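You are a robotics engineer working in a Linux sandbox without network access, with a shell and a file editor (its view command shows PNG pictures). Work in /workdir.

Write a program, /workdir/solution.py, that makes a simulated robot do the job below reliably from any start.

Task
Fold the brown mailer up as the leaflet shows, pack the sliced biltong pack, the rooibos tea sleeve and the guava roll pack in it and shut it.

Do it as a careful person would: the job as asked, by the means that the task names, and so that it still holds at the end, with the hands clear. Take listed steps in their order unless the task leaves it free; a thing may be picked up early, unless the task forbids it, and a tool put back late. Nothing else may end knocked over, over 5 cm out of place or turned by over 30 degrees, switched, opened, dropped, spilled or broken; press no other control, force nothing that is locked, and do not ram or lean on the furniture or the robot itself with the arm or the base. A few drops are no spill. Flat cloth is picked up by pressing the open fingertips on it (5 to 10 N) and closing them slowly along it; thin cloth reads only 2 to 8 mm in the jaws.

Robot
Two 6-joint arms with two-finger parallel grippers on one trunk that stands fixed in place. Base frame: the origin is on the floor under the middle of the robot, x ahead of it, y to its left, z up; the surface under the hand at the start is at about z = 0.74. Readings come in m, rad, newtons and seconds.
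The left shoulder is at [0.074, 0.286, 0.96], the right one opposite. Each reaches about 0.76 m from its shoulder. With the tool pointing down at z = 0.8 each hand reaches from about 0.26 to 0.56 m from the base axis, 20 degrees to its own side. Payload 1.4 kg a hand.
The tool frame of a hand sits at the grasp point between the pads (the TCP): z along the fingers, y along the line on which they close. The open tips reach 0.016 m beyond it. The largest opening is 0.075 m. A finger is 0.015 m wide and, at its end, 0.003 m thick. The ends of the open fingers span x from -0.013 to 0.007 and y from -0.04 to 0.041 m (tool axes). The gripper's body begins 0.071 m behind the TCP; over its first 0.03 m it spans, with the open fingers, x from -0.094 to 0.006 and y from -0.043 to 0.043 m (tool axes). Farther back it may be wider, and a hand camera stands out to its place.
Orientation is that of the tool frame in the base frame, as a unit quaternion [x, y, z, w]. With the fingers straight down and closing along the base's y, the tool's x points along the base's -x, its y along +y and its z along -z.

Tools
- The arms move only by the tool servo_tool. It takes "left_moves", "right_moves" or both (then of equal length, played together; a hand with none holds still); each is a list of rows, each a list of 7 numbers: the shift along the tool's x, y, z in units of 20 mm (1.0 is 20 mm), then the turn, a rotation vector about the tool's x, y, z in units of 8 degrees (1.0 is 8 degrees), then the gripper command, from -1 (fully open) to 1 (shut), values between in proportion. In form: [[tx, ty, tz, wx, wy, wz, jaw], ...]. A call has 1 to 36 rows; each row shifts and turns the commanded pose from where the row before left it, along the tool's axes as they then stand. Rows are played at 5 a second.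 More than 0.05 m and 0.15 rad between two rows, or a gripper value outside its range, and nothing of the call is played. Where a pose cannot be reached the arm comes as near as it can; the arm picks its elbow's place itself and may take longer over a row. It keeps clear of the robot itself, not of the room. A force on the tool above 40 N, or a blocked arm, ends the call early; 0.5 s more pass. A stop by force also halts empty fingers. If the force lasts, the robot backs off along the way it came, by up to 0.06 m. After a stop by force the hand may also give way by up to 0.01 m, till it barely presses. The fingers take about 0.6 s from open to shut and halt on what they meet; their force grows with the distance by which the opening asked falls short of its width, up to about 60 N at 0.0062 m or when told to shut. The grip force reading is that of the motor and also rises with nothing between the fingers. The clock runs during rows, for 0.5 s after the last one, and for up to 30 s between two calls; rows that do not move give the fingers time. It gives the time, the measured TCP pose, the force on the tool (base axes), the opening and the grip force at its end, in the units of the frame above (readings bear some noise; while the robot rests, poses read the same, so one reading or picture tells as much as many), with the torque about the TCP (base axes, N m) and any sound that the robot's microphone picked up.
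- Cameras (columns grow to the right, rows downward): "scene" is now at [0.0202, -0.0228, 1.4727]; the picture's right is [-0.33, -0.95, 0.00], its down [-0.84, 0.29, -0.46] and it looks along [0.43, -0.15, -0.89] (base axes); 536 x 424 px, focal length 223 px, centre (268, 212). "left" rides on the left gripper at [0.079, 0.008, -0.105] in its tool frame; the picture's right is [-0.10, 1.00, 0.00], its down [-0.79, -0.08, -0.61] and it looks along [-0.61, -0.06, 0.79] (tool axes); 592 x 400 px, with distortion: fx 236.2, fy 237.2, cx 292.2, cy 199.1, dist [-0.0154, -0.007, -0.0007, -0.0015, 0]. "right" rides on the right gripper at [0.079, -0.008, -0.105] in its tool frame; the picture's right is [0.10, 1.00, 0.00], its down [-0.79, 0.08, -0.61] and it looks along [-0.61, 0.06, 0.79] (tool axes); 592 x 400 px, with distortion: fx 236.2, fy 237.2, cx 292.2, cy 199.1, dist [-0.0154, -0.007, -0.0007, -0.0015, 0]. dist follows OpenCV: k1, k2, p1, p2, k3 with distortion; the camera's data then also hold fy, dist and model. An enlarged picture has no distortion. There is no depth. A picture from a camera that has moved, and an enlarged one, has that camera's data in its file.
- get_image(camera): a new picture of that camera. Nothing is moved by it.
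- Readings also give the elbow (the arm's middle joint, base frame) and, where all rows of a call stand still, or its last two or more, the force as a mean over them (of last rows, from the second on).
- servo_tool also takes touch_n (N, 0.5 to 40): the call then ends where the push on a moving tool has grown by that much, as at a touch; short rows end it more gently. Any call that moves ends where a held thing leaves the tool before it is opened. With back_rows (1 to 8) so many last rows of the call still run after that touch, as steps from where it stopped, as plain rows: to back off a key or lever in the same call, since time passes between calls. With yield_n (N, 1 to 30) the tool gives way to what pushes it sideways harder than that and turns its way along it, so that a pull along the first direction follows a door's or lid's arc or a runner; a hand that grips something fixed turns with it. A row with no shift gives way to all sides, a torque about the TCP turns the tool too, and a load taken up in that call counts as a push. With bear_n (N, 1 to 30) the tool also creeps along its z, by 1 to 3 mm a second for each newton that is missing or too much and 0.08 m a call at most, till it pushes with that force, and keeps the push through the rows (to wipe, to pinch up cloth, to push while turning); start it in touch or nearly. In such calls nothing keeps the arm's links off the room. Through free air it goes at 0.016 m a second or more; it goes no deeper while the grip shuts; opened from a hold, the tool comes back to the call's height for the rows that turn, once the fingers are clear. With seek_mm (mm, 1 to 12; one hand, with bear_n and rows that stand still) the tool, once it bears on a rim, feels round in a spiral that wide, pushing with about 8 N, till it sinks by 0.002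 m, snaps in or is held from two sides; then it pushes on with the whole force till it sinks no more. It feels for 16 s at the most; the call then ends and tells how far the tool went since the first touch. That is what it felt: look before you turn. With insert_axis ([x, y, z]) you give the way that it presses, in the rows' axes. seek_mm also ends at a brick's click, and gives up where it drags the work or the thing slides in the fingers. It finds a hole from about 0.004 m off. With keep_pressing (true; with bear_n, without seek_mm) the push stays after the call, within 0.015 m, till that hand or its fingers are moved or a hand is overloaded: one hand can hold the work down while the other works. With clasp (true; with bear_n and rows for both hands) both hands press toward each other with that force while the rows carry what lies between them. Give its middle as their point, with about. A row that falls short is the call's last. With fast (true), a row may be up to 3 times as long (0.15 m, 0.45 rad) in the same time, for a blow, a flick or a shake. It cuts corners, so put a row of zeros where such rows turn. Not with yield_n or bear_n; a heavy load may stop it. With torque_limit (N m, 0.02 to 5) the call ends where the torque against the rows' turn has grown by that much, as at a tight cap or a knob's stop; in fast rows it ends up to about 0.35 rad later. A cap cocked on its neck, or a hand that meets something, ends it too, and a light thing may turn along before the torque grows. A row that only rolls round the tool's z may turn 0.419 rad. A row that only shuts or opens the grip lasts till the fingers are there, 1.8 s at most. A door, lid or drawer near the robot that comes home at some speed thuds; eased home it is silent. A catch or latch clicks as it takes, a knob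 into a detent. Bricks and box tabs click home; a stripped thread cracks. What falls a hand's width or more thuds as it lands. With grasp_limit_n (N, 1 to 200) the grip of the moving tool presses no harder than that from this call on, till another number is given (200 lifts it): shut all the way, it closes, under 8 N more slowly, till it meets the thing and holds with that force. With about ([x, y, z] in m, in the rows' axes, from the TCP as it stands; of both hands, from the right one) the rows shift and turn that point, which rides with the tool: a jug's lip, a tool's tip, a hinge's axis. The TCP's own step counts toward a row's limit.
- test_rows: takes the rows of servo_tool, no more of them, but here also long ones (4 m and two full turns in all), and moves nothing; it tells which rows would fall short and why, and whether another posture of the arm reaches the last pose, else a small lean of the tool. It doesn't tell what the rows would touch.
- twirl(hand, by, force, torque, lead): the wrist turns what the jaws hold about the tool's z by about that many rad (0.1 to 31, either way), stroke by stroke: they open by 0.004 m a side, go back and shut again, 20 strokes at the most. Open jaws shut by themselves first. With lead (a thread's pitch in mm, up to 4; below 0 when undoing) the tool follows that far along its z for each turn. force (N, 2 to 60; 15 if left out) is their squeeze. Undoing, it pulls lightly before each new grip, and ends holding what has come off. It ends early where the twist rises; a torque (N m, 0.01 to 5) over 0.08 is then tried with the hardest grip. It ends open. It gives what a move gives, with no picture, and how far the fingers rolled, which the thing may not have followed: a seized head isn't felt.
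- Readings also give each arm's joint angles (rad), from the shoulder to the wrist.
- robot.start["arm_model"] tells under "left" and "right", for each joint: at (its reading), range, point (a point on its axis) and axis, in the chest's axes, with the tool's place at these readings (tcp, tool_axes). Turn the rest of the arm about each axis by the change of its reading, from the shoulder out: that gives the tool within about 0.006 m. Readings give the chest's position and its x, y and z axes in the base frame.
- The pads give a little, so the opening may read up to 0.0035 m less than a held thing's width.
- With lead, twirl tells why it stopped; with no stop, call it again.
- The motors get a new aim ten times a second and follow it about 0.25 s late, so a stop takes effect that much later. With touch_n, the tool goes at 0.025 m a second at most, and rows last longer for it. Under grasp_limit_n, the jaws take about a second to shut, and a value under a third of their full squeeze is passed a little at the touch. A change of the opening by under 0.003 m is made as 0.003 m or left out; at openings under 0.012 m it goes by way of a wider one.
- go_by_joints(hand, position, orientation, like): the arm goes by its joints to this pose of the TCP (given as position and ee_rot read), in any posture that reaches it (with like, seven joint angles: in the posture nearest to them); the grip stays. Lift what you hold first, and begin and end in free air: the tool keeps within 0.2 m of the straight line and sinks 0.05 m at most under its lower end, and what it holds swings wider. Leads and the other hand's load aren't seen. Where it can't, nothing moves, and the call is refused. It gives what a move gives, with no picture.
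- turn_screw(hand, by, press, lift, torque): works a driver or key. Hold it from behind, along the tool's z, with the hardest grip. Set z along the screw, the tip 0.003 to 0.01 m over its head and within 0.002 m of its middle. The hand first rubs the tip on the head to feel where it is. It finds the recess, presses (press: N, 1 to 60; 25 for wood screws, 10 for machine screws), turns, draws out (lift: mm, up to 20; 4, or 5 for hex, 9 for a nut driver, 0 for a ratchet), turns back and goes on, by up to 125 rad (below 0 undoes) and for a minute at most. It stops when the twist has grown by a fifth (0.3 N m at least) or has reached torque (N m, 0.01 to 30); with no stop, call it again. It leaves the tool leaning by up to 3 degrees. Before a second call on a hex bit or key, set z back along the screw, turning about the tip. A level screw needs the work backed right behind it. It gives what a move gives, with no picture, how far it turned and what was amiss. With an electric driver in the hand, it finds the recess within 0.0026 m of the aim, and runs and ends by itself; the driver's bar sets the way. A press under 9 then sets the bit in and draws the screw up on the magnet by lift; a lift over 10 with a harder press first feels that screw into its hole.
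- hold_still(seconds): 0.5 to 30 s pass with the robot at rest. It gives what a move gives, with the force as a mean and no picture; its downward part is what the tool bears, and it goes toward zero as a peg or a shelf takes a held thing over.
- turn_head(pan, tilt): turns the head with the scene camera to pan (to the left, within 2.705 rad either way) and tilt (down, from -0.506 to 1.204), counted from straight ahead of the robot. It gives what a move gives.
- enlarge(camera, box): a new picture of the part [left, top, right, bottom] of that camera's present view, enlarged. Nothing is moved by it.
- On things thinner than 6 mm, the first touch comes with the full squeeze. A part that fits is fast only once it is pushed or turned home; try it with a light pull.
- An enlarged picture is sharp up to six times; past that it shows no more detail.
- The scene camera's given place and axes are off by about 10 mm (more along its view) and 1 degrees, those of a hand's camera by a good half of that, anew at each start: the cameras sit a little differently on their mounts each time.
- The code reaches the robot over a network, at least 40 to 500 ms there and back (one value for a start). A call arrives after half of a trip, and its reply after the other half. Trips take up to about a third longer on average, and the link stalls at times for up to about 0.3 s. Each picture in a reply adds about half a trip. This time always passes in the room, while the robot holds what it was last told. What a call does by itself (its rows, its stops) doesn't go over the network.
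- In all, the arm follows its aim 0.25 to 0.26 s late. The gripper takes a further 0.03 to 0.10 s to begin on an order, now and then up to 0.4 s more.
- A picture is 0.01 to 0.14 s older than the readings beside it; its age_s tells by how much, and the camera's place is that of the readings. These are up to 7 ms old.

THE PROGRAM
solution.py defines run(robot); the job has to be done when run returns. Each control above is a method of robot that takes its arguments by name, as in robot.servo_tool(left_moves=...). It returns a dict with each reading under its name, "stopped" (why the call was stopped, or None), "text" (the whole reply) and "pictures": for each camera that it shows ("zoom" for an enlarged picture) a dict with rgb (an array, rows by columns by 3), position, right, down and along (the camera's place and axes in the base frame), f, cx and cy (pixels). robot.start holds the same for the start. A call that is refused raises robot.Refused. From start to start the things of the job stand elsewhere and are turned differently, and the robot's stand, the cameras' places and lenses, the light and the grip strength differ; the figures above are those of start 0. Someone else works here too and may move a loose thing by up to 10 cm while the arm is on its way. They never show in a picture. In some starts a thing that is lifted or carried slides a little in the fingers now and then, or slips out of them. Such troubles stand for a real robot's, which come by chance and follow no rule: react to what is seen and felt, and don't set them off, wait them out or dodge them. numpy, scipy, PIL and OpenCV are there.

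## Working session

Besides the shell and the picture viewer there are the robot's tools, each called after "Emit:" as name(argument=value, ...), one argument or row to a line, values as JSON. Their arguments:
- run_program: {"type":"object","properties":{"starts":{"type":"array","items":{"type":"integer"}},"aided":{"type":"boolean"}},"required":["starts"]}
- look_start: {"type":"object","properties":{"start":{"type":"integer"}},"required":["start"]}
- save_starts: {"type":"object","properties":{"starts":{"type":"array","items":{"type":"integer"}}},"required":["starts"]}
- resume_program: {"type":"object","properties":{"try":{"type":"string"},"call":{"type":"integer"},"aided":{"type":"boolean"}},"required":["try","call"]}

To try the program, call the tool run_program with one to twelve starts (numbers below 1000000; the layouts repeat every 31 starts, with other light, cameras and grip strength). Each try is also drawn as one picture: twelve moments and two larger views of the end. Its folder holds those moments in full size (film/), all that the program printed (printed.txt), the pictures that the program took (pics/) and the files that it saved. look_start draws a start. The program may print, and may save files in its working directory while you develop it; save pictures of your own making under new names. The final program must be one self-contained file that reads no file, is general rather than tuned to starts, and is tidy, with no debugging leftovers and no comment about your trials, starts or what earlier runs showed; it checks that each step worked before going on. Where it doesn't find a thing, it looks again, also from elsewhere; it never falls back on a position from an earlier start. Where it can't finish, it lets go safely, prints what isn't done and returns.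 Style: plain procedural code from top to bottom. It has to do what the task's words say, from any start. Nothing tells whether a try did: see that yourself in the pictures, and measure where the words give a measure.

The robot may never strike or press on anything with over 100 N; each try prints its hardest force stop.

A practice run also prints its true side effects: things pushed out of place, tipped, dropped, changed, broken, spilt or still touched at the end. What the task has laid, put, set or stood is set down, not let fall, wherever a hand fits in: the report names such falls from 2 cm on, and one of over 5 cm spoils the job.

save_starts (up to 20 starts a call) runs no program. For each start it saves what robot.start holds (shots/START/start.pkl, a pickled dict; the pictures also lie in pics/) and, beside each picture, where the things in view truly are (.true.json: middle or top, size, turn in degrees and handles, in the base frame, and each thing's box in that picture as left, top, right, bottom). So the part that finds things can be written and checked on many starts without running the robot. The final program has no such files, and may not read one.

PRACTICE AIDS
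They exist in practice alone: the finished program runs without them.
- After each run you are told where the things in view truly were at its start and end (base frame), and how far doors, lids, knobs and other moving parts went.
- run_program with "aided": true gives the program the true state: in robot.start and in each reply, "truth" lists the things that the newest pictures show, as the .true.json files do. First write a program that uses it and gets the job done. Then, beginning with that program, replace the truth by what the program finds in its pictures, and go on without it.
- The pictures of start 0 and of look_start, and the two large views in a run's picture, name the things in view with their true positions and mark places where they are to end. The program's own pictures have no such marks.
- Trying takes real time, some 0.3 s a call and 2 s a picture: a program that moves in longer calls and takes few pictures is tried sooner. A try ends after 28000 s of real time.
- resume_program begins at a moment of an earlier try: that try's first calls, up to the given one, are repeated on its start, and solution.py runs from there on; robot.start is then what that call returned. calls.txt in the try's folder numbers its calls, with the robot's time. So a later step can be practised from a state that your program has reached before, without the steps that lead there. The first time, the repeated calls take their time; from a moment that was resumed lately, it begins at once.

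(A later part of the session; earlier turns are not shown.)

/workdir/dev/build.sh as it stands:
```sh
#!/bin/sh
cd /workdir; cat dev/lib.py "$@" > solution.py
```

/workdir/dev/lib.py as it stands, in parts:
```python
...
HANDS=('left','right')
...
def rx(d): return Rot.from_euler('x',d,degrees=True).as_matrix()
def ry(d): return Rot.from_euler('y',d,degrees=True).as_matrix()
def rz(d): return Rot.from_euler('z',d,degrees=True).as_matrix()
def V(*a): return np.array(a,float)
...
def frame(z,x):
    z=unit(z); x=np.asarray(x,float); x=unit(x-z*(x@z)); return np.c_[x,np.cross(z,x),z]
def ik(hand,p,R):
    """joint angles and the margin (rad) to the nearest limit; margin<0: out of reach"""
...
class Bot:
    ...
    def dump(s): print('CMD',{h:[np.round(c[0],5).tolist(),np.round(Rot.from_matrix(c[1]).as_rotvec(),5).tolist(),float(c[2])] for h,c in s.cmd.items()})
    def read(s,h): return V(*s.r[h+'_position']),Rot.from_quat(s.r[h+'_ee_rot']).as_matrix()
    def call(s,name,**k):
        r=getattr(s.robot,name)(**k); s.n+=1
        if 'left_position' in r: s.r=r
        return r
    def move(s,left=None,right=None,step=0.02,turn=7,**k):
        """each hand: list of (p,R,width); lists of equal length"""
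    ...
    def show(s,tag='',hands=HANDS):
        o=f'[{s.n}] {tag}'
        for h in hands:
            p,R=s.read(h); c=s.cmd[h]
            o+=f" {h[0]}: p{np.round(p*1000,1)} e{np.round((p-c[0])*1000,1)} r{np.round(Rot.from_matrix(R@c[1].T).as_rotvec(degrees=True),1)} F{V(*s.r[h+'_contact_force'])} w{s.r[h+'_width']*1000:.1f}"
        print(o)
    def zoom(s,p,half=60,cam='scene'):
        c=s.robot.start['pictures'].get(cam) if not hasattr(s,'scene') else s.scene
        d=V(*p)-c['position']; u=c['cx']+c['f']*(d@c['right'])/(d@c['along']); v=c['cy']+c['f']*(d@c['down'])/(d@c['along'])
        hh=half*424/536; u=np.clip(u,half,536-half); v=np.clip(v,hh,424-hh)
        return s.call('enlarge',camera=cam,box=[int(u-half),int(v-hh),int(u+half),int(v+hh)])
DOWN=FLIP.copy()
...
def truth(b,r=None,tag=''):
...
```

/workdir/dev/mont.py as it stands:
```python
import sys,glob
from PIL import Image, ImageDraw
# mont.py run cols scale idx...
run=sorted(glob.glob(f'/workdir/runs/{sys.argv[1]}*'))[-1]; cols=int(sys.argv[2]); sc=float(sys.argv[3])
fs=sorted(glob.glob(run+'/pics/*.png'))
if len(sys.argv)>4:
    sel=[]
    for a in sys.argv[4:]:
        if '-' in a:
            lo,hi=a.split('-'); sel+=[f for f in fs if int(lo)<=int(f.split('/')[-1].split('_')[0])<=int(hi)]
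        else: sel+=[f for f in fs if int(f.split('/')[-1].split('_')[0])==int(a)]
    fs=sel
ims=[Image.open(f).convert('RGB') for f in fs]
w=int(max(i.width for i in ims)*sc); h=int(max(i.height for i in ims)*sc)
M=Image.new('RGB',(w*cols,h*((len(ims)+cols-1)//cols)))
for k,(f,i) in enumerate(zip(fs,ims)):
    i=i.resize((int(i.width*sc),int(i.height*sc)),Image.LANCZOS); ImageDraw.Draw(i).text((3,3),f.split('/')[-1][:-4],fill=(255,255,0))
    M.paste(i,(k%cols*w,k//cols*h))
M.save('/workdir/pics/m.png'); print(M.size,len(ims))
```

Emit:
run_program(
  starts=[20],
  aided=true,
)

```text
start 20: the program ran to its end; ended at 42 s after 22 calls; force stops 0; side effects: home parcel is still touched; picture: runs/006_start20/film.png
truly, at the start (base frame, m): brown mailer middle [0.338, -0.005, 0.741], turned -90.0 degrees; sliced biltong pack middle [0.489, 0.254, 0.748], turned 97.0 degrees; brown mailer inside top [0.342, -0.005, 0.743], turned -90.0 degrees; rooibos tea sleeve middle [0.555, -0.252, 0.749], turned 84.0 degrees; guava roll pack middle [0.264, -0.362, 0.748], turned -164.0 degrees; brown mailer right inner wall middle [0.338, -0.224, 0.741], turned to 0.0 degrees (shut 90.0, open 0.0); brown mailer right wall top middle [0.338, -0.185, 0.741], turned to 0.0 degrees (shut 90.0, open 0.0); brown mailer right outer wall middle [0.338, -0.145, 0.741], turned to -0.0 degrees (shut 90.0, open 0.0); brown mailer right front ear middle [0.241, -0.132, 0.741], turned to -0.0 degrees (shut 90.0, open 0.0); brown mailer right back ear middle [0.435, -0.132, 0.741], turned to 0.0 degrees (shut 90.0, open 0.0); brown mailer left front ear middle [0.241, 0.123, 0.741], turned to -0.0 degrees (shut 90.0, open 0.0); brown mailer left outer wall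 middle [0.338, 0.135, 0.741], turned to 0.0 degrees (shut 90.0, open 0.0); brown mailer front wall middle [0.24, -0.005, 0.741], turned to 0.0 degrees (shut 90.0, open 0.0); brown mailer left wall top middle [0.338, 0.175, 0.741], turned to 0.0 degrees (shut 90.0, open 0.0); brown mailer left inner wall middle [0.338, 0.214, 0.741], turned to 0.0 degrees (shut 90.0, open 0.0); brown mailer right lid wing middle [0.533, -0.124, 0.741], turned to 0.0 degrees (shut 90.0, open 0.0)
truly, at the end (base frame, m): brown mailer middle [0.338, -0.007, 0.741], turned -90.0 degrees; sliced biltong pack middle [0.489, 0.254, 0.748], turned 97.0 degrees; brown mailer inside top [0.342, -0.007, 0.743], turned -90.0 degrees; rooibos tea sleeve middle [0.555, -0.252, 0.749], turned 84.0 degrees; guava roll pack middle [0.263, -0.361, 0.748], turned -163.0 degrees; brown mailer right inner wall middle [0.338, -0.226, 0.742], turned to -0.0 degrees (shut 90.0, open 0.0); brown mailer right wall top middle [0.338, -0.187, 0.742], turned to -0.0 degrees (shut 90.0, open 0.0); brown mailer back wall middle [0.436, -0.007, 0.741], turned to 0.0 degrees (shut 90.0, open 0.0); brown mailer right outer wall middle [0.338, -0.147, 0.741], turned to 0.0 degrees (shut 90.0, open 0.0); brown mailer front wall middle [0.241, -0.007, 0.742], turned to 0.0 degrees (shut 90.0, open 0.0); brown mailer left outer wall middle [0.338, 0.133, 0.742], turned to 0.0 degrees (shut 90.0, open 0.0); brown mailer left back ear middle [0.435, 0.121, 0.742], turned to 0.0 degrees (shut 90.0, open 0.0); brown mailer right back ear middle [0.435, -0.134, 0.742], turned to 0.0 degrees (shut 90.0, open 0.0); brown mailer right front ear middle [0.242, -0.134, 0.742], turned to 0.0 degrees (shut 90.0, open 0.0); brown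 mailer left front ear middle [0.242, 0.121, 0.742], turned to 0.0 degrees (shut 90.0, open 0.0); brown mailer left wall top middle [0.338, 0.173, 0.742], turned to -0.0 degrees (shut 90.0, open 0.0)
truly, parts that move: brown mailer right inner wall turns from 90 (shut) to 0 (open) degrees: 0 at the start, 0 to 0 on the way, -0 at the end; brown mailer right wall top turns from 90 (shut) to 0 (open) degrees: 0 at the start, 0 to 0 on the way, -0 at the end; brown mailer right outer wall turns from 90 (shut) to 0 (open) degrees: -0 at the start, -0 to -0 on the way, 0 at the end; brown mailer right front ear turns from 90 (shut) to 0 (open) degrees: -0 at the start, -0 to -0 on the way, 0 at the end; brown mailer right back ear turns from 90 (shut) to 0 (open) degrees: 0 at the start, 0 to 0 on the way, 0 at the end; brown mailer left front ear turns from 90 (shut) to 0 (open) degrees: -0 at the start, -0 to -0 on the way, 0 at the end; brown mailer left outer wall turns from 90 (shut) to 0 (open) degrees: 0 at the start, 0 to 0 on the way, 0 at the end; brown mailer front wall turns from 90 (shut) to 0 (open) degrees: 0 at the start, 0 to 0 on the way, 0 at the end
[4]  l: p[ 301.9  -26.2 1125.5] e[1.9 3.8 5.5] r[-0.1 -0.7  0.7] F[-0.2  1.5  1.2] w0.0
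TOOL [0.3019, -0.0262, 1.1255] [0.23, 0.668, -0.666, 0.239]
[6]  l: p[ 302.3  -30.6 1118.8] e[ 2.3 -0.6 -1.2] r[ 0.3  0.7 -0.3] F[ 2.  -0.1  0. ] w0.0
TOOL [0.3023, -0.0306, 1.1188] [0.636, 0.313, -0.314, 0.631]
[8]  l: p[ 302.2  -30.  1117.6] e[ 2.2  0.  -2.4] r[ 0.3  0.5 -0. ] F[0.9 0.3 0. ] w75.0
TOOL [0.3022, -0.03, 1.1176] [0.636, 0.313, -0.312, 0.633]
[11] hold l: p[343.3  -2.1 760.3] e[ 5.3 -2.1 25.3] r[-0.9 -0.8  0.4] F[-2.4  4.9 10.1] w0.0 r: p[ 329.9 -299.4  903.1] e[-0.1  0.6  3.1] r[-0.  -0.5 -0.2] F[-0.2 -0.8  0.1] w0.0
(array([-0.356,  0.695,  2.179,  0.474,  0.503, -1.162]), np.float64(0.8749790500768122))
[12] down r: p[ 337.2 -285.5  752.4] e[-0.8 -0.5  4.4] r[-0.6 -0.2  0.5] F[-1.3  0.4  4.5] w0.0
   T  [0.338, -0.006, 0.741] -90.0 t0 
[14] in r: p[ 338.8 -282.7  752.5] e[ 0.8 -7.7  4.5] r[-0.5  0.3 -0.3] F[-0.8 -7.4  6.8] w0.0
   T  [0.338, -0.006, 0.741] -90.0 t0 
[15] in r: p[ 341.4 -277.6  752.8] e[  3.4 -12.6   4.8] r[-0.9 -0.2 -1.2] F[-0.2 -9.3  6.7] w0.0
   T  [0.338, -0.007, 0.741] -90.0 t0 
[16] in r: p[ 344.5 -270.   753.2] e[  6.5 -15.    5.2] r[-1.3 -0.9 -1.7] F[ -1.9 -10.4   9.8] w0.0
   T  [0.338, -0.007, 0.741] -90.0 t0 
[17] up r: p[ 344.  -267.2  756.1] e[  6.  -12.2  -3.9] r[-1.8 -1.1 -0.9] F[ 0.1 -5.7  0.4] w0.0
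   T  [0.338, -0.007, 0.741] -90.0 t0 
[18] up r: p[ 338.  -255.3  764.6] e[ 0.  -3.3 -5.4] r[-0.8 -0.   0.1] F[ 1.8 -0.7 -3.3] w0.0
   T  [0.338, -0.007, 0.741] -90.0 t0 
[19] up r: p[ 338.2 -253.   775.3] e[ 0.2 -3.  -4.7] r[-0.6 -0.   0.1] F[ 0.4 -0.3 -1.7] w0.0
   T  [0.338, -0.007, 0.741] -90.0 t0 
[20] up r: p[ 339.1 -247.2  785.7] e[ 1.1 -2.2 -4.3] r[-0.7 -0.1  0.1] F[ 1.8 -1.8 -2.8] w0.0
   T  [0.338, -0.007, 0.741] -90.0 t0 
[21] up r: p[ 339.1 -237.8  795.6] e[ 1.1 -2.8 -4.4] r[-0.6 -0.1  0.1] F[ 1.4 -2.3 -1.5] w0.0
   T  [0.338, -0.007, 0.741] -90.0 t0 
   T  [0.338, -0.007, 0.741] -90.0 t0 
CMD {'left': [[0.338, 0.0, 0.735], [0.0, 3.09719, -0.52635], 0.0], 'right': [[0.338, -0.235, 0.8], [-1.91648, -1.91648, -0.53084], 0.0]}
```

```bash
cd /workdir; python3 dev/mont.py 006 3 1 5-40; ls runs/006*/pics/*zoom.json
```

```text
(1608, 848) 5
runs/006_start20/pics/005_zoom.json
runs/006_start20/pics/008_zoom.json
runs/006_start20/pics/011_zoom.json
runs/006_start20/pics/017_zoom.json
runs/006_start20/pics/028_zoom.json
```

View /workdir/pics/m.png

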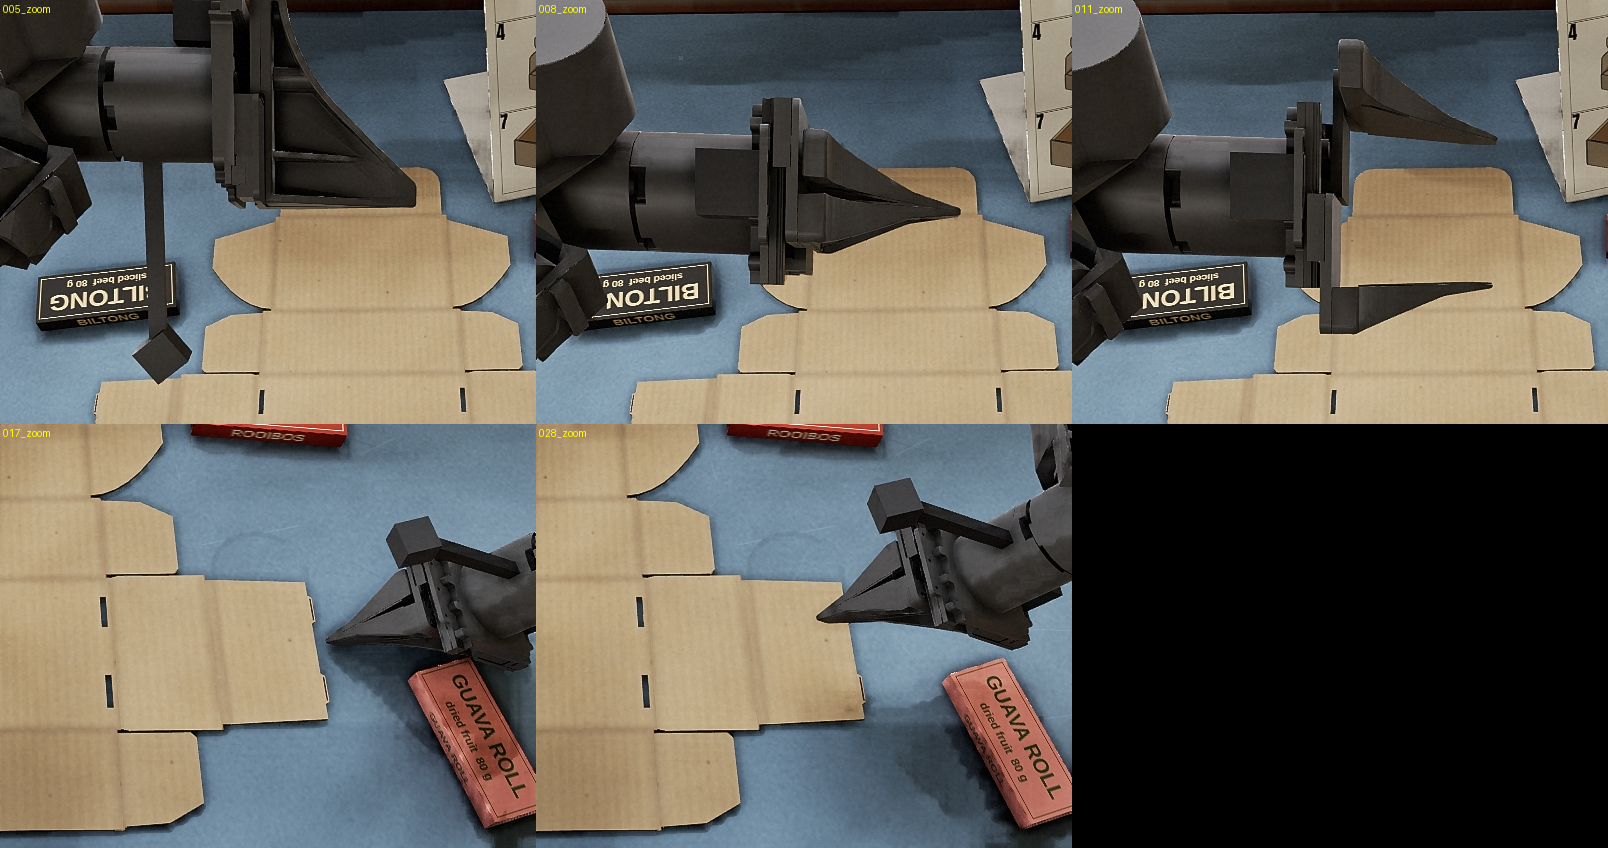

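```bash
cd /workdir; cat > dev/e3.py <<'E'
def run(robot):
    b=Bot(robot)
    b.move(left=(V(0.33,0.2,0.88),DOWN,0.0),right=(V(0.33,-0.3,0.88),DOWN,0.0))
    b.call('turn_head',pan=0,tilt=1.1); b.scene=b.call('get_image',camera='scene')['pictures']['scene']
    RL=frame(V(0,-0.35,-1),V(-1,0,0))
    b.move(left=[(V(0.338,0.0,0.80),RL,0.0),(V(0.338,0.0,0.735),RL,0.0)]); b.show('hold')
    b.zoom(V(0.338,-0.2,0.76),60)
    for th,w in ((10,0.06),(20,0.04),(35,0.03),(20,0.0),(35,0.0),(50,0.02)):
        R=rx(th)@DOWN
        c=V(0,-w/2,0.016)
        def at(y,z): return (V(0.338,y,z)-R@c,R,w)
        ye=[t for t in b.r['truth'] if t['name']=='brown mailer'][0]['centre'][1]-0.2555
        print('== tilt',th,w,ye)
        b.move(right=[at(ye-0.012,0.78),at(ye-0.012,0.734)],step=0.01); b.show('down',['right'])
        b.move(right=at(ye+0.015,0.737),step=0.003); b.show('in',['right']); truth(b)
        b.move(right=at(ye+0.018,0.752),step=0.003); b.show('up',['right']); truth(b)
        b.move(right=at(ye+0.02,0.765),step=0.003); b.show('up',['right']); truth(b)
        b.zoom(V(0.338,-0.24,0.76),45)
        b.move(right=[at(ye-0.03,0.765),at(ye-0.03,0.78)],step=0.01); truth(b)
E
dev/build.sh dev/e3.py
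```

```text
(no output)
```

Emit:
run_program(
  starts=[20],
  aided=true,
)

```text
start 20: the program ran to its end; ended at 80 s after 41 calls; force stops 0; side effects: home parcel is still touched; picture: runs/007_start20/film.png
truly, at the start (base frame, m): brown mailer middle [0.338, -0.005, 0.741], turned -90.0 degrees; sliced biltong pack middle [0.489, 0.254, 0.748], turned 97.0 degrees; brown mailer inside top [0.342, -0.005, 0.743], turned -90.0 degrees; rooibos tea sleeve middle [0.555, -0.252, 0.749], turned 84.0 degrees; guava roll pack middle [0.264, -0.362, 0.748], turned -164.0 degrees; brown mailer right inner wall middle [0.338, -0.224, 0.741], turned to 0.0 degrees (shut 90.0, open 0.0); brown mailer right wall top middle [0.338, -0.185, 0.741], turned to 0.0 degrees (shut 90.0, open 0.0); brown mailer right outer wall middle [0.338, -0.145, 0.741], turned to -0.0 degrees (shut 90.0, open 0.0); brown mailer right front ear middle [0.241, -0.132, 0.741], turned to -0.0 degrees (shut 90.0, open 0.0); brown mailer right back ear middle [0.435, -0.132, 0.741], turned to 0.0 degrees (shut 90.0, open 0.0); brown mailer left front ear middle [0.241, 0.123, 0.741], turned to -0.0 degrees (shut 90.0, open 0.0); brown mailer left outer wall middle [0.338, 0.135, 0.741], turned to 0.0 degrees (shut 90.0, open 0.0); brown mailer front wall middle [0.24, -0.005, 0.741], turned to 0.0 degrees (shut 90.0, open 0.0); brown mailer left wall top middle [0.338, 0.175, 0.741], turned to 0.0 degrees (shut 90.0, open 0.0); brown mailer left inner wall middle [0.338, 0.214, 0.741], turned to 0.0 degrees (shut 90.0, open 0.0); brown mailer right lid wing middle [0.533, -0.124, 0.741], turned to 0.0 degrees (shut 90.0, open 0.0)
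truly, at the end (base frame, m): brown mailer middle [0.338, -0.007, 0.741], turned -90.0 degrees; sliced biltong pack middle [0.489, 0.254, 0.748], turned 97.0 degrees; brown mailer inside top [0.342, -0.007, 0.743], turned -90.0 degrees; rooibos tea sleeve middle [0.555, -0.252, 0.749], turned 84.0 degrees; guava roll pack middle [0.264, -0.362, 0.748], turned -164.0 degrees; brown mailer right inner wall middle [0.338, -0.226, 0.743], turned to 0.8 degrees (shut 90.0, open 0.0); brown mailer back wall middle [0.436, -0.007, 0.741], turned to 0.0 degrees (shut 90.0, open 0.0); brown mailer front wall middle [0.241, -0.007, 0.742], turned to 0.0 degrees (shut 90.0, open 0.0); brown mailer right wall top middle [0.338, -0.187, 0.742], turned to 0.7 degrees (shut 90.0, open 0.0); brown mailer left outer wall middle [0.338, 0.133, 0.742], turned to 0.0 degrees (shut 90.0, open 0.0); brown mailer left back ear middle [0.435, 0.121, 0.742], turned to 0.0 degrees (shut 90.0, open 0.0); brown mailer left front ear middle [0.242, 0.121, 0.742], turned to 0.0 degrees (shut 90.0, open 0.0); brown mailer right outer wall middle [0.338, -0.147, 0.742], turned to 0.0 degrees (shut 90.0, open 0.0); brown mailer left wall top middle [0.338, 0.173, 0.742], turned to -0.0 degrees (shut 90.0, open 0.0); brown mailer right back ear middle [0.435, -0.135, 0.742], turned to 0.0 degrees (shut 90.0, open 0.0); brown mailer right front ear middle [0.242, -0.135, 0.742], turned to 0.0 degrees (shut 90.0, open 0.0)
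truly, parts that move: brown mailer right inner wall turns from 90 (shut) to 0 (open) degrees: 0 at the start, 0 to 4.7 on the way, 0.8 at the end; brown mailer right wall top turns from 90 (shut) to 0 (open) degrees: 0 at the start, 0 to 4.9 on the way, 0.7 at the end; brown mailer right outer wall turns from 90 (shut) to 0 (open) degrees: -0 at the start, -0 to 5.9 on the way, 0 at the end; brown mailer right front ear turns from 90 (shut) to 0 (open) degrees: -0 at the start, -0 to -0 on the way, 0 at the end; brown mailer right back ear turns from 90 (shut) to 0 (open) degrees: 0 at the start, 0 to 0 on the way, 0 at the end; brown mailer left front ear turns from 90 (shut) to 0 (open) degrees: -0 at the start, -0 to -0 on the way, 0 at the end; brown mailer left outer wall turns from 90 (shut) to 0 (open) degrees: 0 at the start, 0 to 0 on the way, 0 at the end; brown mailer front wall turns from 90 (shut) to 0 (open) degrees: 0 at the start, 0 to 0 on the way, 0 at the end
t=3 Ri=3 
   T  [0.338, -0.006, 0.741] -90.0 t0 Rt=1 Ri=1 
== tilt 35 0.03 -0.2615
[18] down r: p[ 340.2 -271.7  759.9] e[ 2.2 -1.3  4.2] r[-0.6 -0.3  0. ] F[-0.3 -0.4  3.2] w30.4
[19] in r: p[ 343.5 -255.4  760.5] e[  5.5 -12.    1.8] r[-1.4 -0.6 -0.8] F[ 0.6 -6.5  3.7] w30.7
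   T  [0.338, -0.006, 0.741] -90.0 t0 Rt=1 Ri=1 
[20] up r: p[ 342.6 -254.3  766. ] e[  4.6 -13.9  -7.7] r[-2.5 -0.9 -0.2] F[ 1.9 -4.  -1. ] w30.7
   T  [0.338, -0.006, 0.741] -90.0 t0 Ro=2 Rt=1 Ri=1 
[21] up r: p[ 341.8 -249.4  779.5] e[  3.8 -11.   -7.2] r[-2.4 -0.7  0. ] F[ 1.5 -2.3 -1.4] w30.7
   T  [0.338, -0.006, 0.741] -90.0 t0 Ro=6 Rt=4 Ri=4 
   T  [0.338, -0.006, 0.741] -90.0 t0 Rt=1 Ri=1 
== tilt 20 0.0 -0.2615
[24] down r: p[ 340.9 -279.1  753. ] e[ 2.9 -0.1  4. ] r[ 0.3 -0.7 -0.1] F[ 1.5 -1.7  3.7] w0.0
[25] in r: p[ 342.8 -265.2  754.1] e[  4.8 -13.2   2.1] r[-1.9 -0.6 -0.5] F[ 2.2 -4.7  4. ] w0.0
   T  [0.338, -0.007, 0.741] -90.0 t0 Rt=1 Ri=1 
[26] up r: p[ 342.  -264.5  760.4] e[  4.  -15.5  -6.6] r[-2.9 -0.7 -0.1] F[ 2.  -3.6 -1.9] w0.0
   T  [0.338, -0.007, 0.741] -90.0 t0 Ro=2 Rt=1 Ri=1 
[27] up r: p[ 341.8 -263.1  772.8] e[  3.8 -16.1  -7.2] r[-3.2 -0.9 -0.2] F[ 1.1 -4.5 -1.1] w0.0
   T  [0.338, -0.007, 0.741] -90.0 t0 Ro=4 Rt=3 Ri=3 
   T  [0.338, -0.007, 0.741] -90.0 t0 Rt=1 Ri=1 
== tilt 35 0.0 -0.2625
[30] down r: p[ 337.6 -286.2  750. ] e[-0.4 -2.5  2.9] r[-0.6  0.1  0.3] F[-0.7 -1.   3.3] w0.0
[31] in r: p[ 341.8 -271.   751.1] e[  3.8 -14.3   1. ] r[-1.5 -0.3 -0.5] F[ 0.5 -7.   3.7] w0.0
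   T  [0.338, -0.007, 0.741] -90.0 t0 Rt=1 Ri=1 
[32] up r: p[ 341.9 -270.4  757.4] e[  3.9 -16.7  -7.7] r[-3.  -0.8  0.2] F[ 1.8 -5.7 -1.1] w0.0
   T  [0.338, -0.007, 0.741] -90.0 t0 Ro=2 Rt=1 Ri=1 
[33] up r: p[ 342.1 -268.5  770.7] e[  4.1 -16.8  -7.4] r[-3.2 -0.8  0.2] F[ 2.2 -5.7 -1.3] w0.0
   T  [0.338, -0.007, 0.741] -90.0 t0 Ro=3 Rt=5 Ri=5 
   T  [0.338, -0.007, 0.741] -90.0 t0 
== tilt 50 0.02 -0.2625
[36] down r: p[ 336.1 -281.8  754.9] e[-1.9 -1.5  3. ] r[-0.5  0.5  0.1] F[-1.1  1.5  0.9] w20.4
[37] in r: p[ 341.7 -266.6  755.6] e[  3.7 -13.3   0.7] r[-1.  -0.3 -0.8] F[ 0.5 -7.7  2.9] w20.6
   T  [0.338, -0.007, 0.741] -90.0 t0 
[38] up r: p[ 342.  -266.   760.5] e[  4.  -15.7  -9.4] r[-2.8 -1.4  0.1] F[ 0.6 -6.7 -0.6] w20.8
   T  [0.338, -0.007, 0.741] -90.0 t0 Ro=1 Rt=1 
[39] up r: p[ 337.9 -252.1  776.7] e[-0.1 -3.8 -6.2] r[-1.  -0.   0.6] F[ 0.3 -0.4 -1.5] w20.4
   T  [0.338, -0.007, 0.741] -90.0 t0 Rt=1 Ri=1 
   T  [0.338, -0.007, 0.741] -90.0 t0 Rt=1 Ri=1
```

```bash
cd /workdir; cat >> dev/lib.py <<'E'
import builtins
_log=open('log.txt','w')
def print(*a,**k): builtins.print(*a,file=_log,flush=True,**k)
def sn(d): return np.sin(np.radians(d))
def cs(d): return np.cos(np.radians(d))
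E
cat > dev/e4.py <<'E'
def run(robot):
    b=Bot(robot)
    b.move(left=(V(0.33,0.2,0.88),DOWN,0.0),right=(V(0.33,-0.3,0.88),DOWN,0.0))
    b.call('turn_head',pan=0,tilt=1.1); b.scene=b.call('get_image',camera='scene')['pictures']['scene']
    RL=frame(V(-0.3,-0.6,-1),V(-1,0,0))
    b.move(left=[(V(0.385,0.075,0.80),RL,0.0),(V(0.385,0.075,0.73),RL,0.0)]); b.show('hold')
    b.zoom(V(0.28,0,0.76),60)
    R=ry(-20)@frame(V(0,0,-1),V(0,1,0)); c=V(0,0,0.016); y=-0.05
    hx=0.2765
    def at(x,z): return (V(x,y,z)-R@c,R,0.0)
    def arc(ph,r): return at(hx-r*cs(ph),0.743+r*sn(ph))
    b.move(right=[at(0.185,0.80),at(0.185,0.734)],step=0.015); b.show('down',['right'])
    b.move(right=at(0.215,0.737),step=0.004); b.show('in',['right']); truth(b)
    b.move(right=[at(0.217,0.752),arc(25,0.063),arc(45,0.063)],step=0.004); b.show('up',['right']); truth(b)
    b.zoom(V(0.28,0,0.76),60)
    b.move(right=at(0.24,0.79),step=0.004); b.show('up',['right']); truth(b)
    for ph in (70,90,110,130,150):
        b.move(right=[arc(a,0.052) for a in range(60,ph+1,10)],step=0.01); b.show(f'{ph}',['right']); truth(b)
        if ph==130: b.zoom(V(0.28,0,0.76),60)
        b.move(right=[arc(a,0.052) for a in range(ph,40,-10)]+[at(0.20,0.775)],step=0.01); truth(b,tag='rel')
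        b.call('hold_still',seconds=5); truth(b,tag='rel+5')
        b.move(right=[at(0.22,0.765)],step=0.01)
    b.zoom(V(0.28,0,0.76),60)
    b.call('hold_still',seconds=30); truth(b,tag='rel+30')
    b.dump()
E
dev/build.sh dev/e4.py; cat > dev/log.sh <<'E'
#!/bin/sh
d=$(ls -d /workdir/runs/${1}* | tail -1); cat $(find $d -name log.txt | head -1)
E
chmod +x dev/log.sh
```

```text
(no output)
```

Emit:
run_program(
  starts=[20],
  aided=true,
)

```text
start 20: the program ran to its end; ended at 93 s after 33 calls; force stops 0; side effects: home parcel is still touched; picture: runs/008_start20/film.png
truly, at the start (base frame, m): brown mailer middle [0.338, -0.005, 0.741], turned -90.0 degrees; sliced biltong pack middle [0.489, 0.254, 0.748], turned 97.0 degrees; brown mailer inside top [0.342, -0.005, 0.743], turned -90.0 degrees; rooibos tea sleeve middle [0.555, -0.252, 0.749], turned 84.0 degrees; guava roll pack middle [0.264, -0.362, 0.748], turned -164.0 degrees; brown mailer right inner wall middle [0.338, -0.224, 0.741], turned to 0.0 degrees (shut 90.0, open 0.0); brown mailer right wall top middle [0.338, -0.185, 0.741], turned to 0.0 degrees (shut 90.0, open 0.0); brown mailer right outer wall middle [0.338, -0.145, 0.741], turned to -0.0 degrees (shut 90.0, open 0.0); brown mailer right front ear middle [0.241, -0.132, 0.741], turned to -0.0 degrees (shut 90.0, open 0.0); brown mailer right back ear middle [0.435, -0.132, 0.741], turned to 0.0 degrees (shut 90.0, open 0.0); brown mailer left front ear middle [0.241, 0.123, 0.741], turned to -0.0 degrees (shut 90.0, open 0.0); brown mailer left outer wall middle [0.338, 0.135, 0.741], turned to 0.0 degrees (shut 90.0, open 0.0); brown mailer front wall middle [0.24, -0.005, 0.741], turned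 to 0.0 degrees (shut 90.0, open 0.0); brown mailer left wall top middle [0.338, 0.175, 0.741], turned to 0.0 degrees (shut 90.0, open 0.0); brown mailer left inner wall middle [0.338, 0.214, 0.741], turned to 0.0 degrees (shut 90.0, open 0.0); brown mailer right lid wing middle [0.533, -0.124, 0.741], turned to 0.0 degrees (shut 90.0, open 0.0)
truly, at the end (base frame, m): brown mailer middle [0.338, -0.009, 0.742], turned -90.0 degrees; sliced biltong pack middle [0.489, 0.254, 0.748], turned 97.0 degrees; brown mailer inside top [0.342, -0.009, 0.743], turned -90.0 degrees; rooibos tea sleeve middle [0.555, -0.252, 0.749], turned 84.0 degrees; guava roll pack middle [0.264, -0.362, 0.748], turned -164.0 degrees; brown mailer left back ear middle [0.434, 0.119, 0.742], turned to 0.0 degrees (shut 90.0, open 0.0); brown mailer right front ear middle [0.241, -0.137, 0.742], turned to -0.0 degrees (shut 90.0, open 0.0); brown mailer left outer wall middle [0.337, 0.131, 0.742], turned to 0.0 degrees (shut 90.0, open 0.0); brown mailer back wall middle [0.436, -0.009, 0.741], turned to 0.0 degrees (shut 90.0, open 0.0); brown mailer left wall top middle [0.337, 0.171, 0.742], turned to -0.0 degrees (shut 90.0, open 0.0); brown mailer right outer wall middle [0.338, -0.149, 0.742], turned to -0.0 degrees (shut 90.0, open 0.0); brown mailer front wall middle [0.24, -0.009, 0.742], turned to -0.0 degrees (shut 90.0, open 0.0); brown mailer right wall top middle [0.338, -0.189, 0.742], turned to -0.0 degrees (shut 90.0, open 0.0); brown mailer left inner wall middle [0.337, 0.21, 0.742], turned to -0.0 degrees (shut 90.0, open 0.0); brown mailer left lid wing middle [0.532, 0.111, 0.741], turned to 0.0 degrees (shut 90.0, open 0.0); brown mailer left front ear middle [0.241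, 0.118, 0.742], turned to 0.0 degrees (shut 90.0, open 0.0)
truly, parts that move: brown mailer right inner wall turns from 90 (shut) to 0 (open) degrees: 0 at the start, 0 to 0 on the way, -0 at the end; brown mailer right wall top turns from 90 (shut) to 0 (open) degrees: 0 at the start, 0 to 0 on the way, -0 at the end; brown mailer right outer wall turns from 90 (shut) to 0 (open) degrees: -0 at the start, -0 to -0 on the way, -0 at the end; brown mailer right front ear turns from 90 (shut) to 0 (open) degrees: -0 at the start, -0 to -0 on the way, -0 at the end; brown mailer right back ear turns from 90 (shut) to 0 (open) degrees: 0 at the start, 0 to 0 on the way, 0 at the end; brown mailer left front ear turns from 90 (shut) to 0 (open) degrees: -0 at the start, -0 to -0 on the way, 0 at the end; brown mailer left outer wall turns from 90 (shut) to 0 (open) degrees: 0 at the start, 0 to 0 on the way, 0 at the end; brown mailer front wall turns from 90 (shut) to 0 (open) degrees: 0 at the start, 0 to 0 on the way, -0 at the end
```

```bash
cd /workdir; dev/log.sh ""; python3 dev/mont.py 008 2 1 5-90
```

```text
[4] hold l: p[386.5  75.3 753.4] e[ 1.5  0.3 23.4] r[-1.4  0.3  1. ] F[-2.5  4.4  7.9] w0.0 r: p[ 330.4 -298.5  883.4] e[0.4 1.5 3.4] r[-0.  -0.6 -0. ] F[0.5 0.5 1.1] w0.0
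IK! right -0.77
  ! 6 None ['right hand out of reach, approached as far as the arm can: row 16 (row 16: joint 6 at its end (1 is at the shoulder); short by 0.008 m and 0.035 rad)']
[6] down r: p[ 214.4 -105.4  831.2] e[0. 0. 0.] r[0. 0. 0.] F[ 0.  -0.8  1.3] w0.0
IK! right -0.636
  ! 7 None ['right hand out of reach, approached as far as the arm can: row 4 (row 4: joint 6 at its end (1 is at the shoulder); short by 0.003 m and 0.017 rad)']
[7] in r: p[ 217.  -103.7  826.1] e[0. 0. 0.] r[0. 0. 0.] F[0.1 0.4 1.2] w0.0
   T  [0.338, -0.008, 0.741] -90.0 t0 
IK! right -0.628
  ! 8 None ['right hand out of reach, approached as far as the arm can: row 2 (row 2: joint 6 at its end (1 is at the shoulder); short by 0.003 m and 0.017 rad)']
[8] up r: p[ 218.9 -103.9  823.8] e[0. 0. 0.] r[0. 0. 0.] F[-0.8 -0.2  1.6] w0.0
   T  [0.338, -0.008, 0.741] -90.0 t0 
IK! right -0.536
  ! 10 None ['right hand out of reach, approached as far as the arm can: row 1 (row 1: joint 6 at its end (1 is at the shoulder); short by 0.003 m and 0.017 rad)']
[10] up r: p[ 219.9 -104.   821.8] e[0. 0. 0.] r[0. 0. 0.] F[-1.2  0.2  1.3] w0.0
   T  [0.338, -0.008, 0.741] -90.0 t0 
IK! right -0.498
  ! 11 None ['right hand out of reach, approached as far as the arm can: row 1 (row 1: joint 6 at its end (1 is at the shoulder); short by 0.008 m and 0.052 rad)']
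[11] 70 r: p[ 220.6 -104.3  821.2] e[0. 0. 0.] r[0. 0. 0.] F[-1.6 -0.2  0.9] w0.0
   T  [0.338, -0.008, 0.742] -90.0 t0 
IK! right -0.701
  ! 12 None ['right hand out of reach, approached as far as the arm can: row 1 (row 1: joint 6 at its end (1 is at the shoulder); short by 0.008 m and 0.052 rad)']
   T rel [0.338, -0.008, 0.742] -90.0 t0 
   T rel+5 [0.338, -0.008, 0.742] -90.0 t0 
IK! right -0.615
  ! 14 None ['right hand out of reach, approached as far as the arm can: row 1 (row 1: joint 6 at its end (1 is at the shoulder); short by 0.01 m and 0.052 rad)']
IK! right -0.498
  ! 15 None ['right hand out of reach, approached as far as the arm can: row 1 (row 1: joint 6 at its end (1 is at the shoulder); short by 0.008 m and 0.052 rad)']
[15] 90 r: p[ 224.3 -104.9  819.6] e[0. 0. 0.] r[0. 0. 0.] F[-1.1  0.   0.8] w0.0
   T  [0.338, -0.008, 0.742] -90.0 t0 
IK! right -0.701
  ! 16 None ['right hand out of reach, approached as far as the arm can: row 1 (row 1: joint 6 at its end (1 is at the shoulder); short by 0.007 m and 0.035 rad)']
   T rel [0.338, -0.008, 0.742] -90.0 t0 
   T rel+5 [0.338, -0.008, 0.742] -90.0 t0 
IK! right -0.615
  ! 18 None ['right hand out of reach, approached as far as the arm can: row 1 (row 1: joint 6 at its end (1 is at the shoulder); short by 0.009 m and 0.052 rad)']
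IK! right -0.498
  ! 19 None ['right hand out of reach, approached as far as the arm can: row 1 (row 1: joint 6 at its end (1 is at the shoulder); short by 0.008 m and 0.035 rad)']
[19] 110 r: p[ 226.1 -106.2  816.3] e[0. 0. 0.] r[0. 0. 0.] F[-1.3 -2.1 -0.1] w0.0
   T  [0.338, -0.008, 0.742] -90.0 t0 
IK! right -0.701
  ! 20 None ['right hand out of reach, approached as far as the arm can: row 1 (row 1: joint 6 at its end (1 is at the shoulder); short by 0.007 m and 0.035 rad)']
   T rel [0.338, -0.008, 0.742] -90.0 t0 
   T rel+5 [0.338, -0.008, 0.742] -90.0 t0 
IK! right -0.615
  ! 22 None ['right hand out of reach, approached as far as the arm can: row 1 (row 1: joint 6 at its end (1 is at the shoulder); short by 0.009 m and 0.035 rad)']
IK! right -0.498
  ! 23 None ['right hand out of reach, approached as far as the arm can: row 1 (row 1: joint 6 at its end (1 is at the shoulder); short by 0.009 m and 0.052 rad)']
[23] 130 r: p[ 229.8 -104.8  814.9] e[0. 0. 0.] r[0. 0. 0.] F[-1.3 -0.4 -0.1] w0.0
   T  [0.338, -0.008, 0.742] -90.0 t0 
IK! right -0.701
  ! 25 None ['right hand out of reach, approached as far as the arm can: row 1 (row 1: joint 6 at its end (1 is at the shoulder); short by 0.006 m and 0.017 rad)']
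   T rel [0.338, -0.008, 0.742] -90.0 t0 
   T rel+5 [0.338, -0.008, 0.742] -90.0 t0 
IK! right -0.615
  ! 27 None ['right hand out of reach, approached as far as the arm can: row 1 (row 1: joint 6 at its end (1 is at the shoulder); short by 0.01 m and 0.035 rad)']
IK! right -0.498
  ! 28 None ['right hand out of reach, approached as far as the arm can: row 1 (row 1: joint 6 at its end (1 is at the shoulder); short by 0.008 m and 0.052 rad)']
[28] 150 r: p[ 235.8 -102.7  814.4] e[0. 0. 0.] r[0. 0. 0.] F[-0.8 -0.7  0.4] w0.0
   T  [0.338, -0.008, 0.742] -90.0 t0 
IK! right -0.701
  ! 29 None ['right hand out of reach, approached as far as the arm can: row 2 (row 2: joint 6 at its end (1 is at the shoulder); short by 0.01 m and 0.035 rad)']
   T rel [0.338, -0.008, 0.742] -90.0 t0 
   T rel+5 [0.338, -0.009, 0.742] -90.0 t0 
IK! right -0.615
  ! 31 None ['right hand out of reach, approached as far as the arm can: row 1 (row 1: joint 6 at its end (1 is at the shoulder); short by 0.009 m and 0.035 rad)']
   T rel+30 [0.338, -0.009, 0.742] -90.0 t0 
CMD {'left': [[0.385, 0.075, 0.73], [-0.09788, -2.7922, 0.7734], 0.0], 'right': [[0.2462, -0.1004, 0.8111], [1.77317, 2.33656, 0.32617], 0.0]}
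(1072, 848) 4
```

```bash
cd /workdir; python3 -c "
import pkgutil; print([m.name for m in pkgutil.iter_modules() if 'site-packages' in getattr(m.module_finder,'path','')])"
cat > dev/dry.py <<'E'
"""dry run of solution.py on an ideal robot: reach and clearance only"""
import sys,os,pickle,copy,importlib.util,numpy as np
sys.path.insert(0,'/workdir/dev'); os.chdir('/tmp')
from lib import ik,V,Rot,HANDS,rz
import builtins
def spheres(hand,p,R,w):
    S=[]
    for sg in (-1,1):
        for z,xs,t in ((0.013,(0,),0.003),(-0.005,(0,-0.015),0.005),(-0.025,(0,-0.018,-0.035),0.008),(-0.05,(-0.005,-0.03,-0.055),0.012),(-0.07,(-0.008,-0.035,-0.06,-0.085),0.014)):
            for x in xs: S.append((p+R@V(x,sg*(w/2+t),z),t+0.002))
    for x in (-0.015,-0.045,-0.075):
        for y in (-0.025,0.025): S.append((p+R@V(x,y,-0.087),0.02))
    for z in (-0.11,-0.14,-0.166): S.append((p+R@V(-0.044,0,z),0.034))
    S.append((p+R@V(-0.095,0,-0.115),0.02))
    S.append((p+R@V(0.079,0.008 if hand=='left' else -0.008,-0.112),0.018)); S.append((p+R@V(0.03,0,-0.12),0.008)); S.append((p+R@V(0.05,0,-0.118),0.008))
    q,_=ik(hand,p,R)
    if q is not None:
        A=rz(np.degrees(q[0])); B=V(0.06,0.3 if hand=='left' else -0.3,0.96)
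        E=B+A@V(0.02+0.264*np.sin(q[1]),0,0.264*np.cos(q[1])); p3=q[1]+q[2]-np.pi/2; p4=p3+q[3]
        W=p-R@V(0.044,0,0.1663); F=W-A@V(np.cos(p4),0,-np.sin(p4))*0.074
        S.append((W+A@V(np.sin(p4),0,np.cos(p4))*0.06,0.036)); S.append((F,0.045)); S.append(((F+W)/2,0.04))
        for f in (0.2,0.4,0.6,0.8,1): S.append((F+(E-F)*f,0.042))
    return np.array([s[0] for s in S]),np.array([s[1] for s in S])
def gap(a,b): return (np.linalg.norm(a[0][:,None]-b[0][None],axis=2)-a[1][:,None]-b[1][None]).min()
class Mock:
    class Refused(Exception): pass
    def __init__(s,n):
        s.start=pickle.load(open(f'/workdir/shots/{n}/start.pkl','rb')); s.n=0
        import json; s.start['truth']=json.load(open(f'/workdir/shots/{n}/pics/000_scene.true.json'))['things']
        s.st={h:[V(*s.start[h+'_position']),Rot.from_quat(s.start[h+'_ee_rot']).as_matrix(),0.075] for h in HANDS}
    def rep(s):
        s.n+=1; r=dict(s.start); r['text']=''; r['pictures']=dict(s.start['pictures'],zoom=s.start['pictures']['scene'])
        for h in HANDS: r[h+'_position']=s.st[h][0].tolist(); r[h+'_ee_rot']=Rot.from_matrix(s.st[h][1]).as_quat().tolist(); r[h+'_width']=s.st[h][2]
        return r
    def servo_tool(s,left_moves=None,right_moves=None,**k):
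        mv={'left':left_moves,'right':right_moves}; mg={h:9 for h in HANDS}; g=9; qq={}
        for i in range(len(left_moves or right_moves)):
            for h in HANDS:
                if mv[h]:
                    r=mv[h][i]; p,R,w=s.st[h]
                    s.st[h]=[p+R@V(*r[:3])*0.02,R@Rot.from_rotvec(V(*r[3:6])*8,degrees=True).as_matrix(),(1-r[6])*0.0375]
                    q,m=ik(h,*s.st[h][:2])
                    if m<mg[h]: mg[h]=m; qq[h]=q
            g=min(g,gap(*[spheres(h,*s.st[h]) for h in HANDS]))
        if min(mg.values())<0.05 or g<0.012: builtins.print(f'call {s.n+1}: margin',{h:round(m,2) for h,m in mg.items() if m<9},'gap',round(g,3),qq[min(qq,key=mg.get)])
        return s.rep()
    def __getattr__(s,n): return lambda **k:s.rep()
if __name__=='__main__':
    sp=importlib.util.spec_from_file_location('sol','/workdir/solution.py'); m=importlib.util.module_from_spec(sp); sp.loader.exec_module(m)
    r=Mock(int(sys.argv[1]) if len(sys.argv)>1 else 20); m.run(r); builtins.print('dry: calls',r.n)
E
sed -i 's/frame(V(0,0,-1),V(0,1,0)); c/frame(V(0,0,-1),V(0,-1,0)); c/; s/y=-0.05$/y=-0.075/' dev/e4.py; dev/build.sh dev/e4.py; python3 dev/dry.py
```

```text
['OpenGL', 'PIL', 'absl', 'etils', 'fsspec', 'glfw', 'importlib_resources', 'mujoco', 'numpy', 'scipy', 'typing_extensions', 'zipp']
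dry: calls 33
```

Emit:
run_program(
  starts=[20],
  aided=true,
)

```text
start 20: the program ran to its end; ended at 107 s after 33 calls; force stops 0; side effects: home parcel is still touched; picture: runs/009_start20/film.png
truly, at the start (base frame, m): brown mailer middle [0.338, -0.005, 0.741], turned -90.0 degrees; sliced biltong pack middle [0.489, 0.254, 0.748], turned 97.0 degrees; brown mailer inside top [0.342, -0.005, 0.743], turned -90.0 degrees; rooibos tea sleeve middle [0.555, -0.252, 0.749], turned 84.0 degrees; guava roll pack middle [0.264, -0.362, 0.748], turned -164.0 degrees; brown mailer right inner wall middle [0.338, -0.224, 0.741], turned to 0.0 degrees (shut 90.0, open 0.0); brown mailer right wall top middle [0.338, -0.185, 0.741], turned to 0.0 degrees (shut 90.0, open 0.0); brown mailer right outer wall middle [0.338, -0.145, 0.741], turned to -0.0 degrees (shut 90.0, open 0.0); brown mailer right front ear middle [0.241, -0.132, 0.741], turned to -0.0 degrees (shut 90.0, open 0.0); brown mailer right back ear middle [0.435, -0.132, 0.741], turned to 0.0 degrees (shut 90.0, open 0.0); brown mailer left front ear middle [0.241, 0.123, 0.741], turned to -0.0 degrees (shut 90.0, open 0.0); brown mailer left outer wall middle [0.338, 0.135, 0.741], turned to 0.0 degrees (shut 90.0, open 0.0); brown mailer front wall middle [0.24, -0.005, 0.741], turned to 0.0 degrees (shut 90.0, open 0.0); brown mailer left wall top middle [0.338, 0.175, 0.741], turned to 0.0 degrees (shut 90.0, open 0.0); brown mailer left inner wall middle [0.338, 0.214, 0.741], turned to 0.0 degrees (shut 90.0, open 0.0); brown mailer right lid wing middle [0.533, -0.124, 0.741], turned to 0.0 degrees (shut 90.0, open 0.0)
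truly, at the end (base frame, m): brown mailer middle [0.337, -0.01, 0.742], turned -90.0 degrees; sliced biltong pack middle [0.489, 0.254, 0.748], turned 97.0 degrees; brown mailer inside top [0.341, -0.009, 0.743], turned -90.0 degrees; rooibos tea sleeve middle [0.555, -0.252, 0.749], turned 84.0 degrees; guava roll pack middle [0.264, -0.362, 0.748], turned -164.0 degrees; brown mailer left back ear middle [0.433, 0.119, 0.742], turned to 0.0 degrees (shut 90.0, open 0.0); brown mailer right front ear middle [0.241, -0.138, 0.742], turned to -0.0 degrees (shut 90.0, open 0.0); brown mailer left outer wall middle [0.337, 0.13, 0.742], turned to 0.0 degrees (shut 90.0, open 0.0); brown mailer front wall middle [0.24, -0.01, 0.742], turned to -0.0 degrees (shut 90.0, open 0.0); brown mailer back wall middle [0.435, -0.009, 0.741], turned to 0.0 degrees (shut 90.0, open 0.0); brown mailer left wall top middle [0.337, 0.17, 0.742], turned to -0.0 degrees (shut 90.0, open 0.0); brown mailer right outer wall middle [0.338, -0.15, 0.742], turned to -0.0 degrees (shut 90.0, open 0.0); brown mailer left inner wall middle [0.336, 0.21, 0.742], turned to -0.0 degrees (shut 90.0, open 0.0); brown mailer left lid wing middle [0.531, 0.111, 0.741], turned to 0.0 degrees (shut 90.0, open 0.0); brown mailer right wall top middle [0.338, -0.189, 0.742], turned to -0.0 degrees (shut 90.0, open 0.0); brown mailer left front ear middle [0.24, 0.118, 0.742], turned to 0.0 degrees (shut 90.0, open 0.0)
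truly, parts that move: brown mailer right inner wall turns from 90 (shut) to 0 (open) degrees: 0 at the start, 0 to 0 on the way, -0 at the end; brown mailer right wall top turns from 90 (shut) to 0 (open) degrees: 0 at the start, 0 to 0 on the way, -0 at the end; brown mailer right outer wall turns from 90 (shut) to 0 (open) degrees: -0 at the start, -0 to -0 on the way, -0 at the end; brown mailer right front ear turns from 90 (shut) to 0 (open) degrees: -0 at the start, -0 to -0 on the way, -0 at the end; brown mailer right back ear turns from 90 (shut) to 0 (open) degrees: 0 at the start, 0 to 0 on the way, -0 at the end; brown mailer left front ear turns from 90 (shut) to 0 (open) degrees: -0 at the start, -0 to -0 on the way, 0 at the end; brown mailer left outer wall turns from 90 (shut) to 0 (open) degrees: 0 at the start, 0 to 0 on the way, 0 at the end; brown mailer front wall turns from 90 (shut) to 0 (open) degrees: 0 at the start, 0 to 0 on the way, -0 at the end
```

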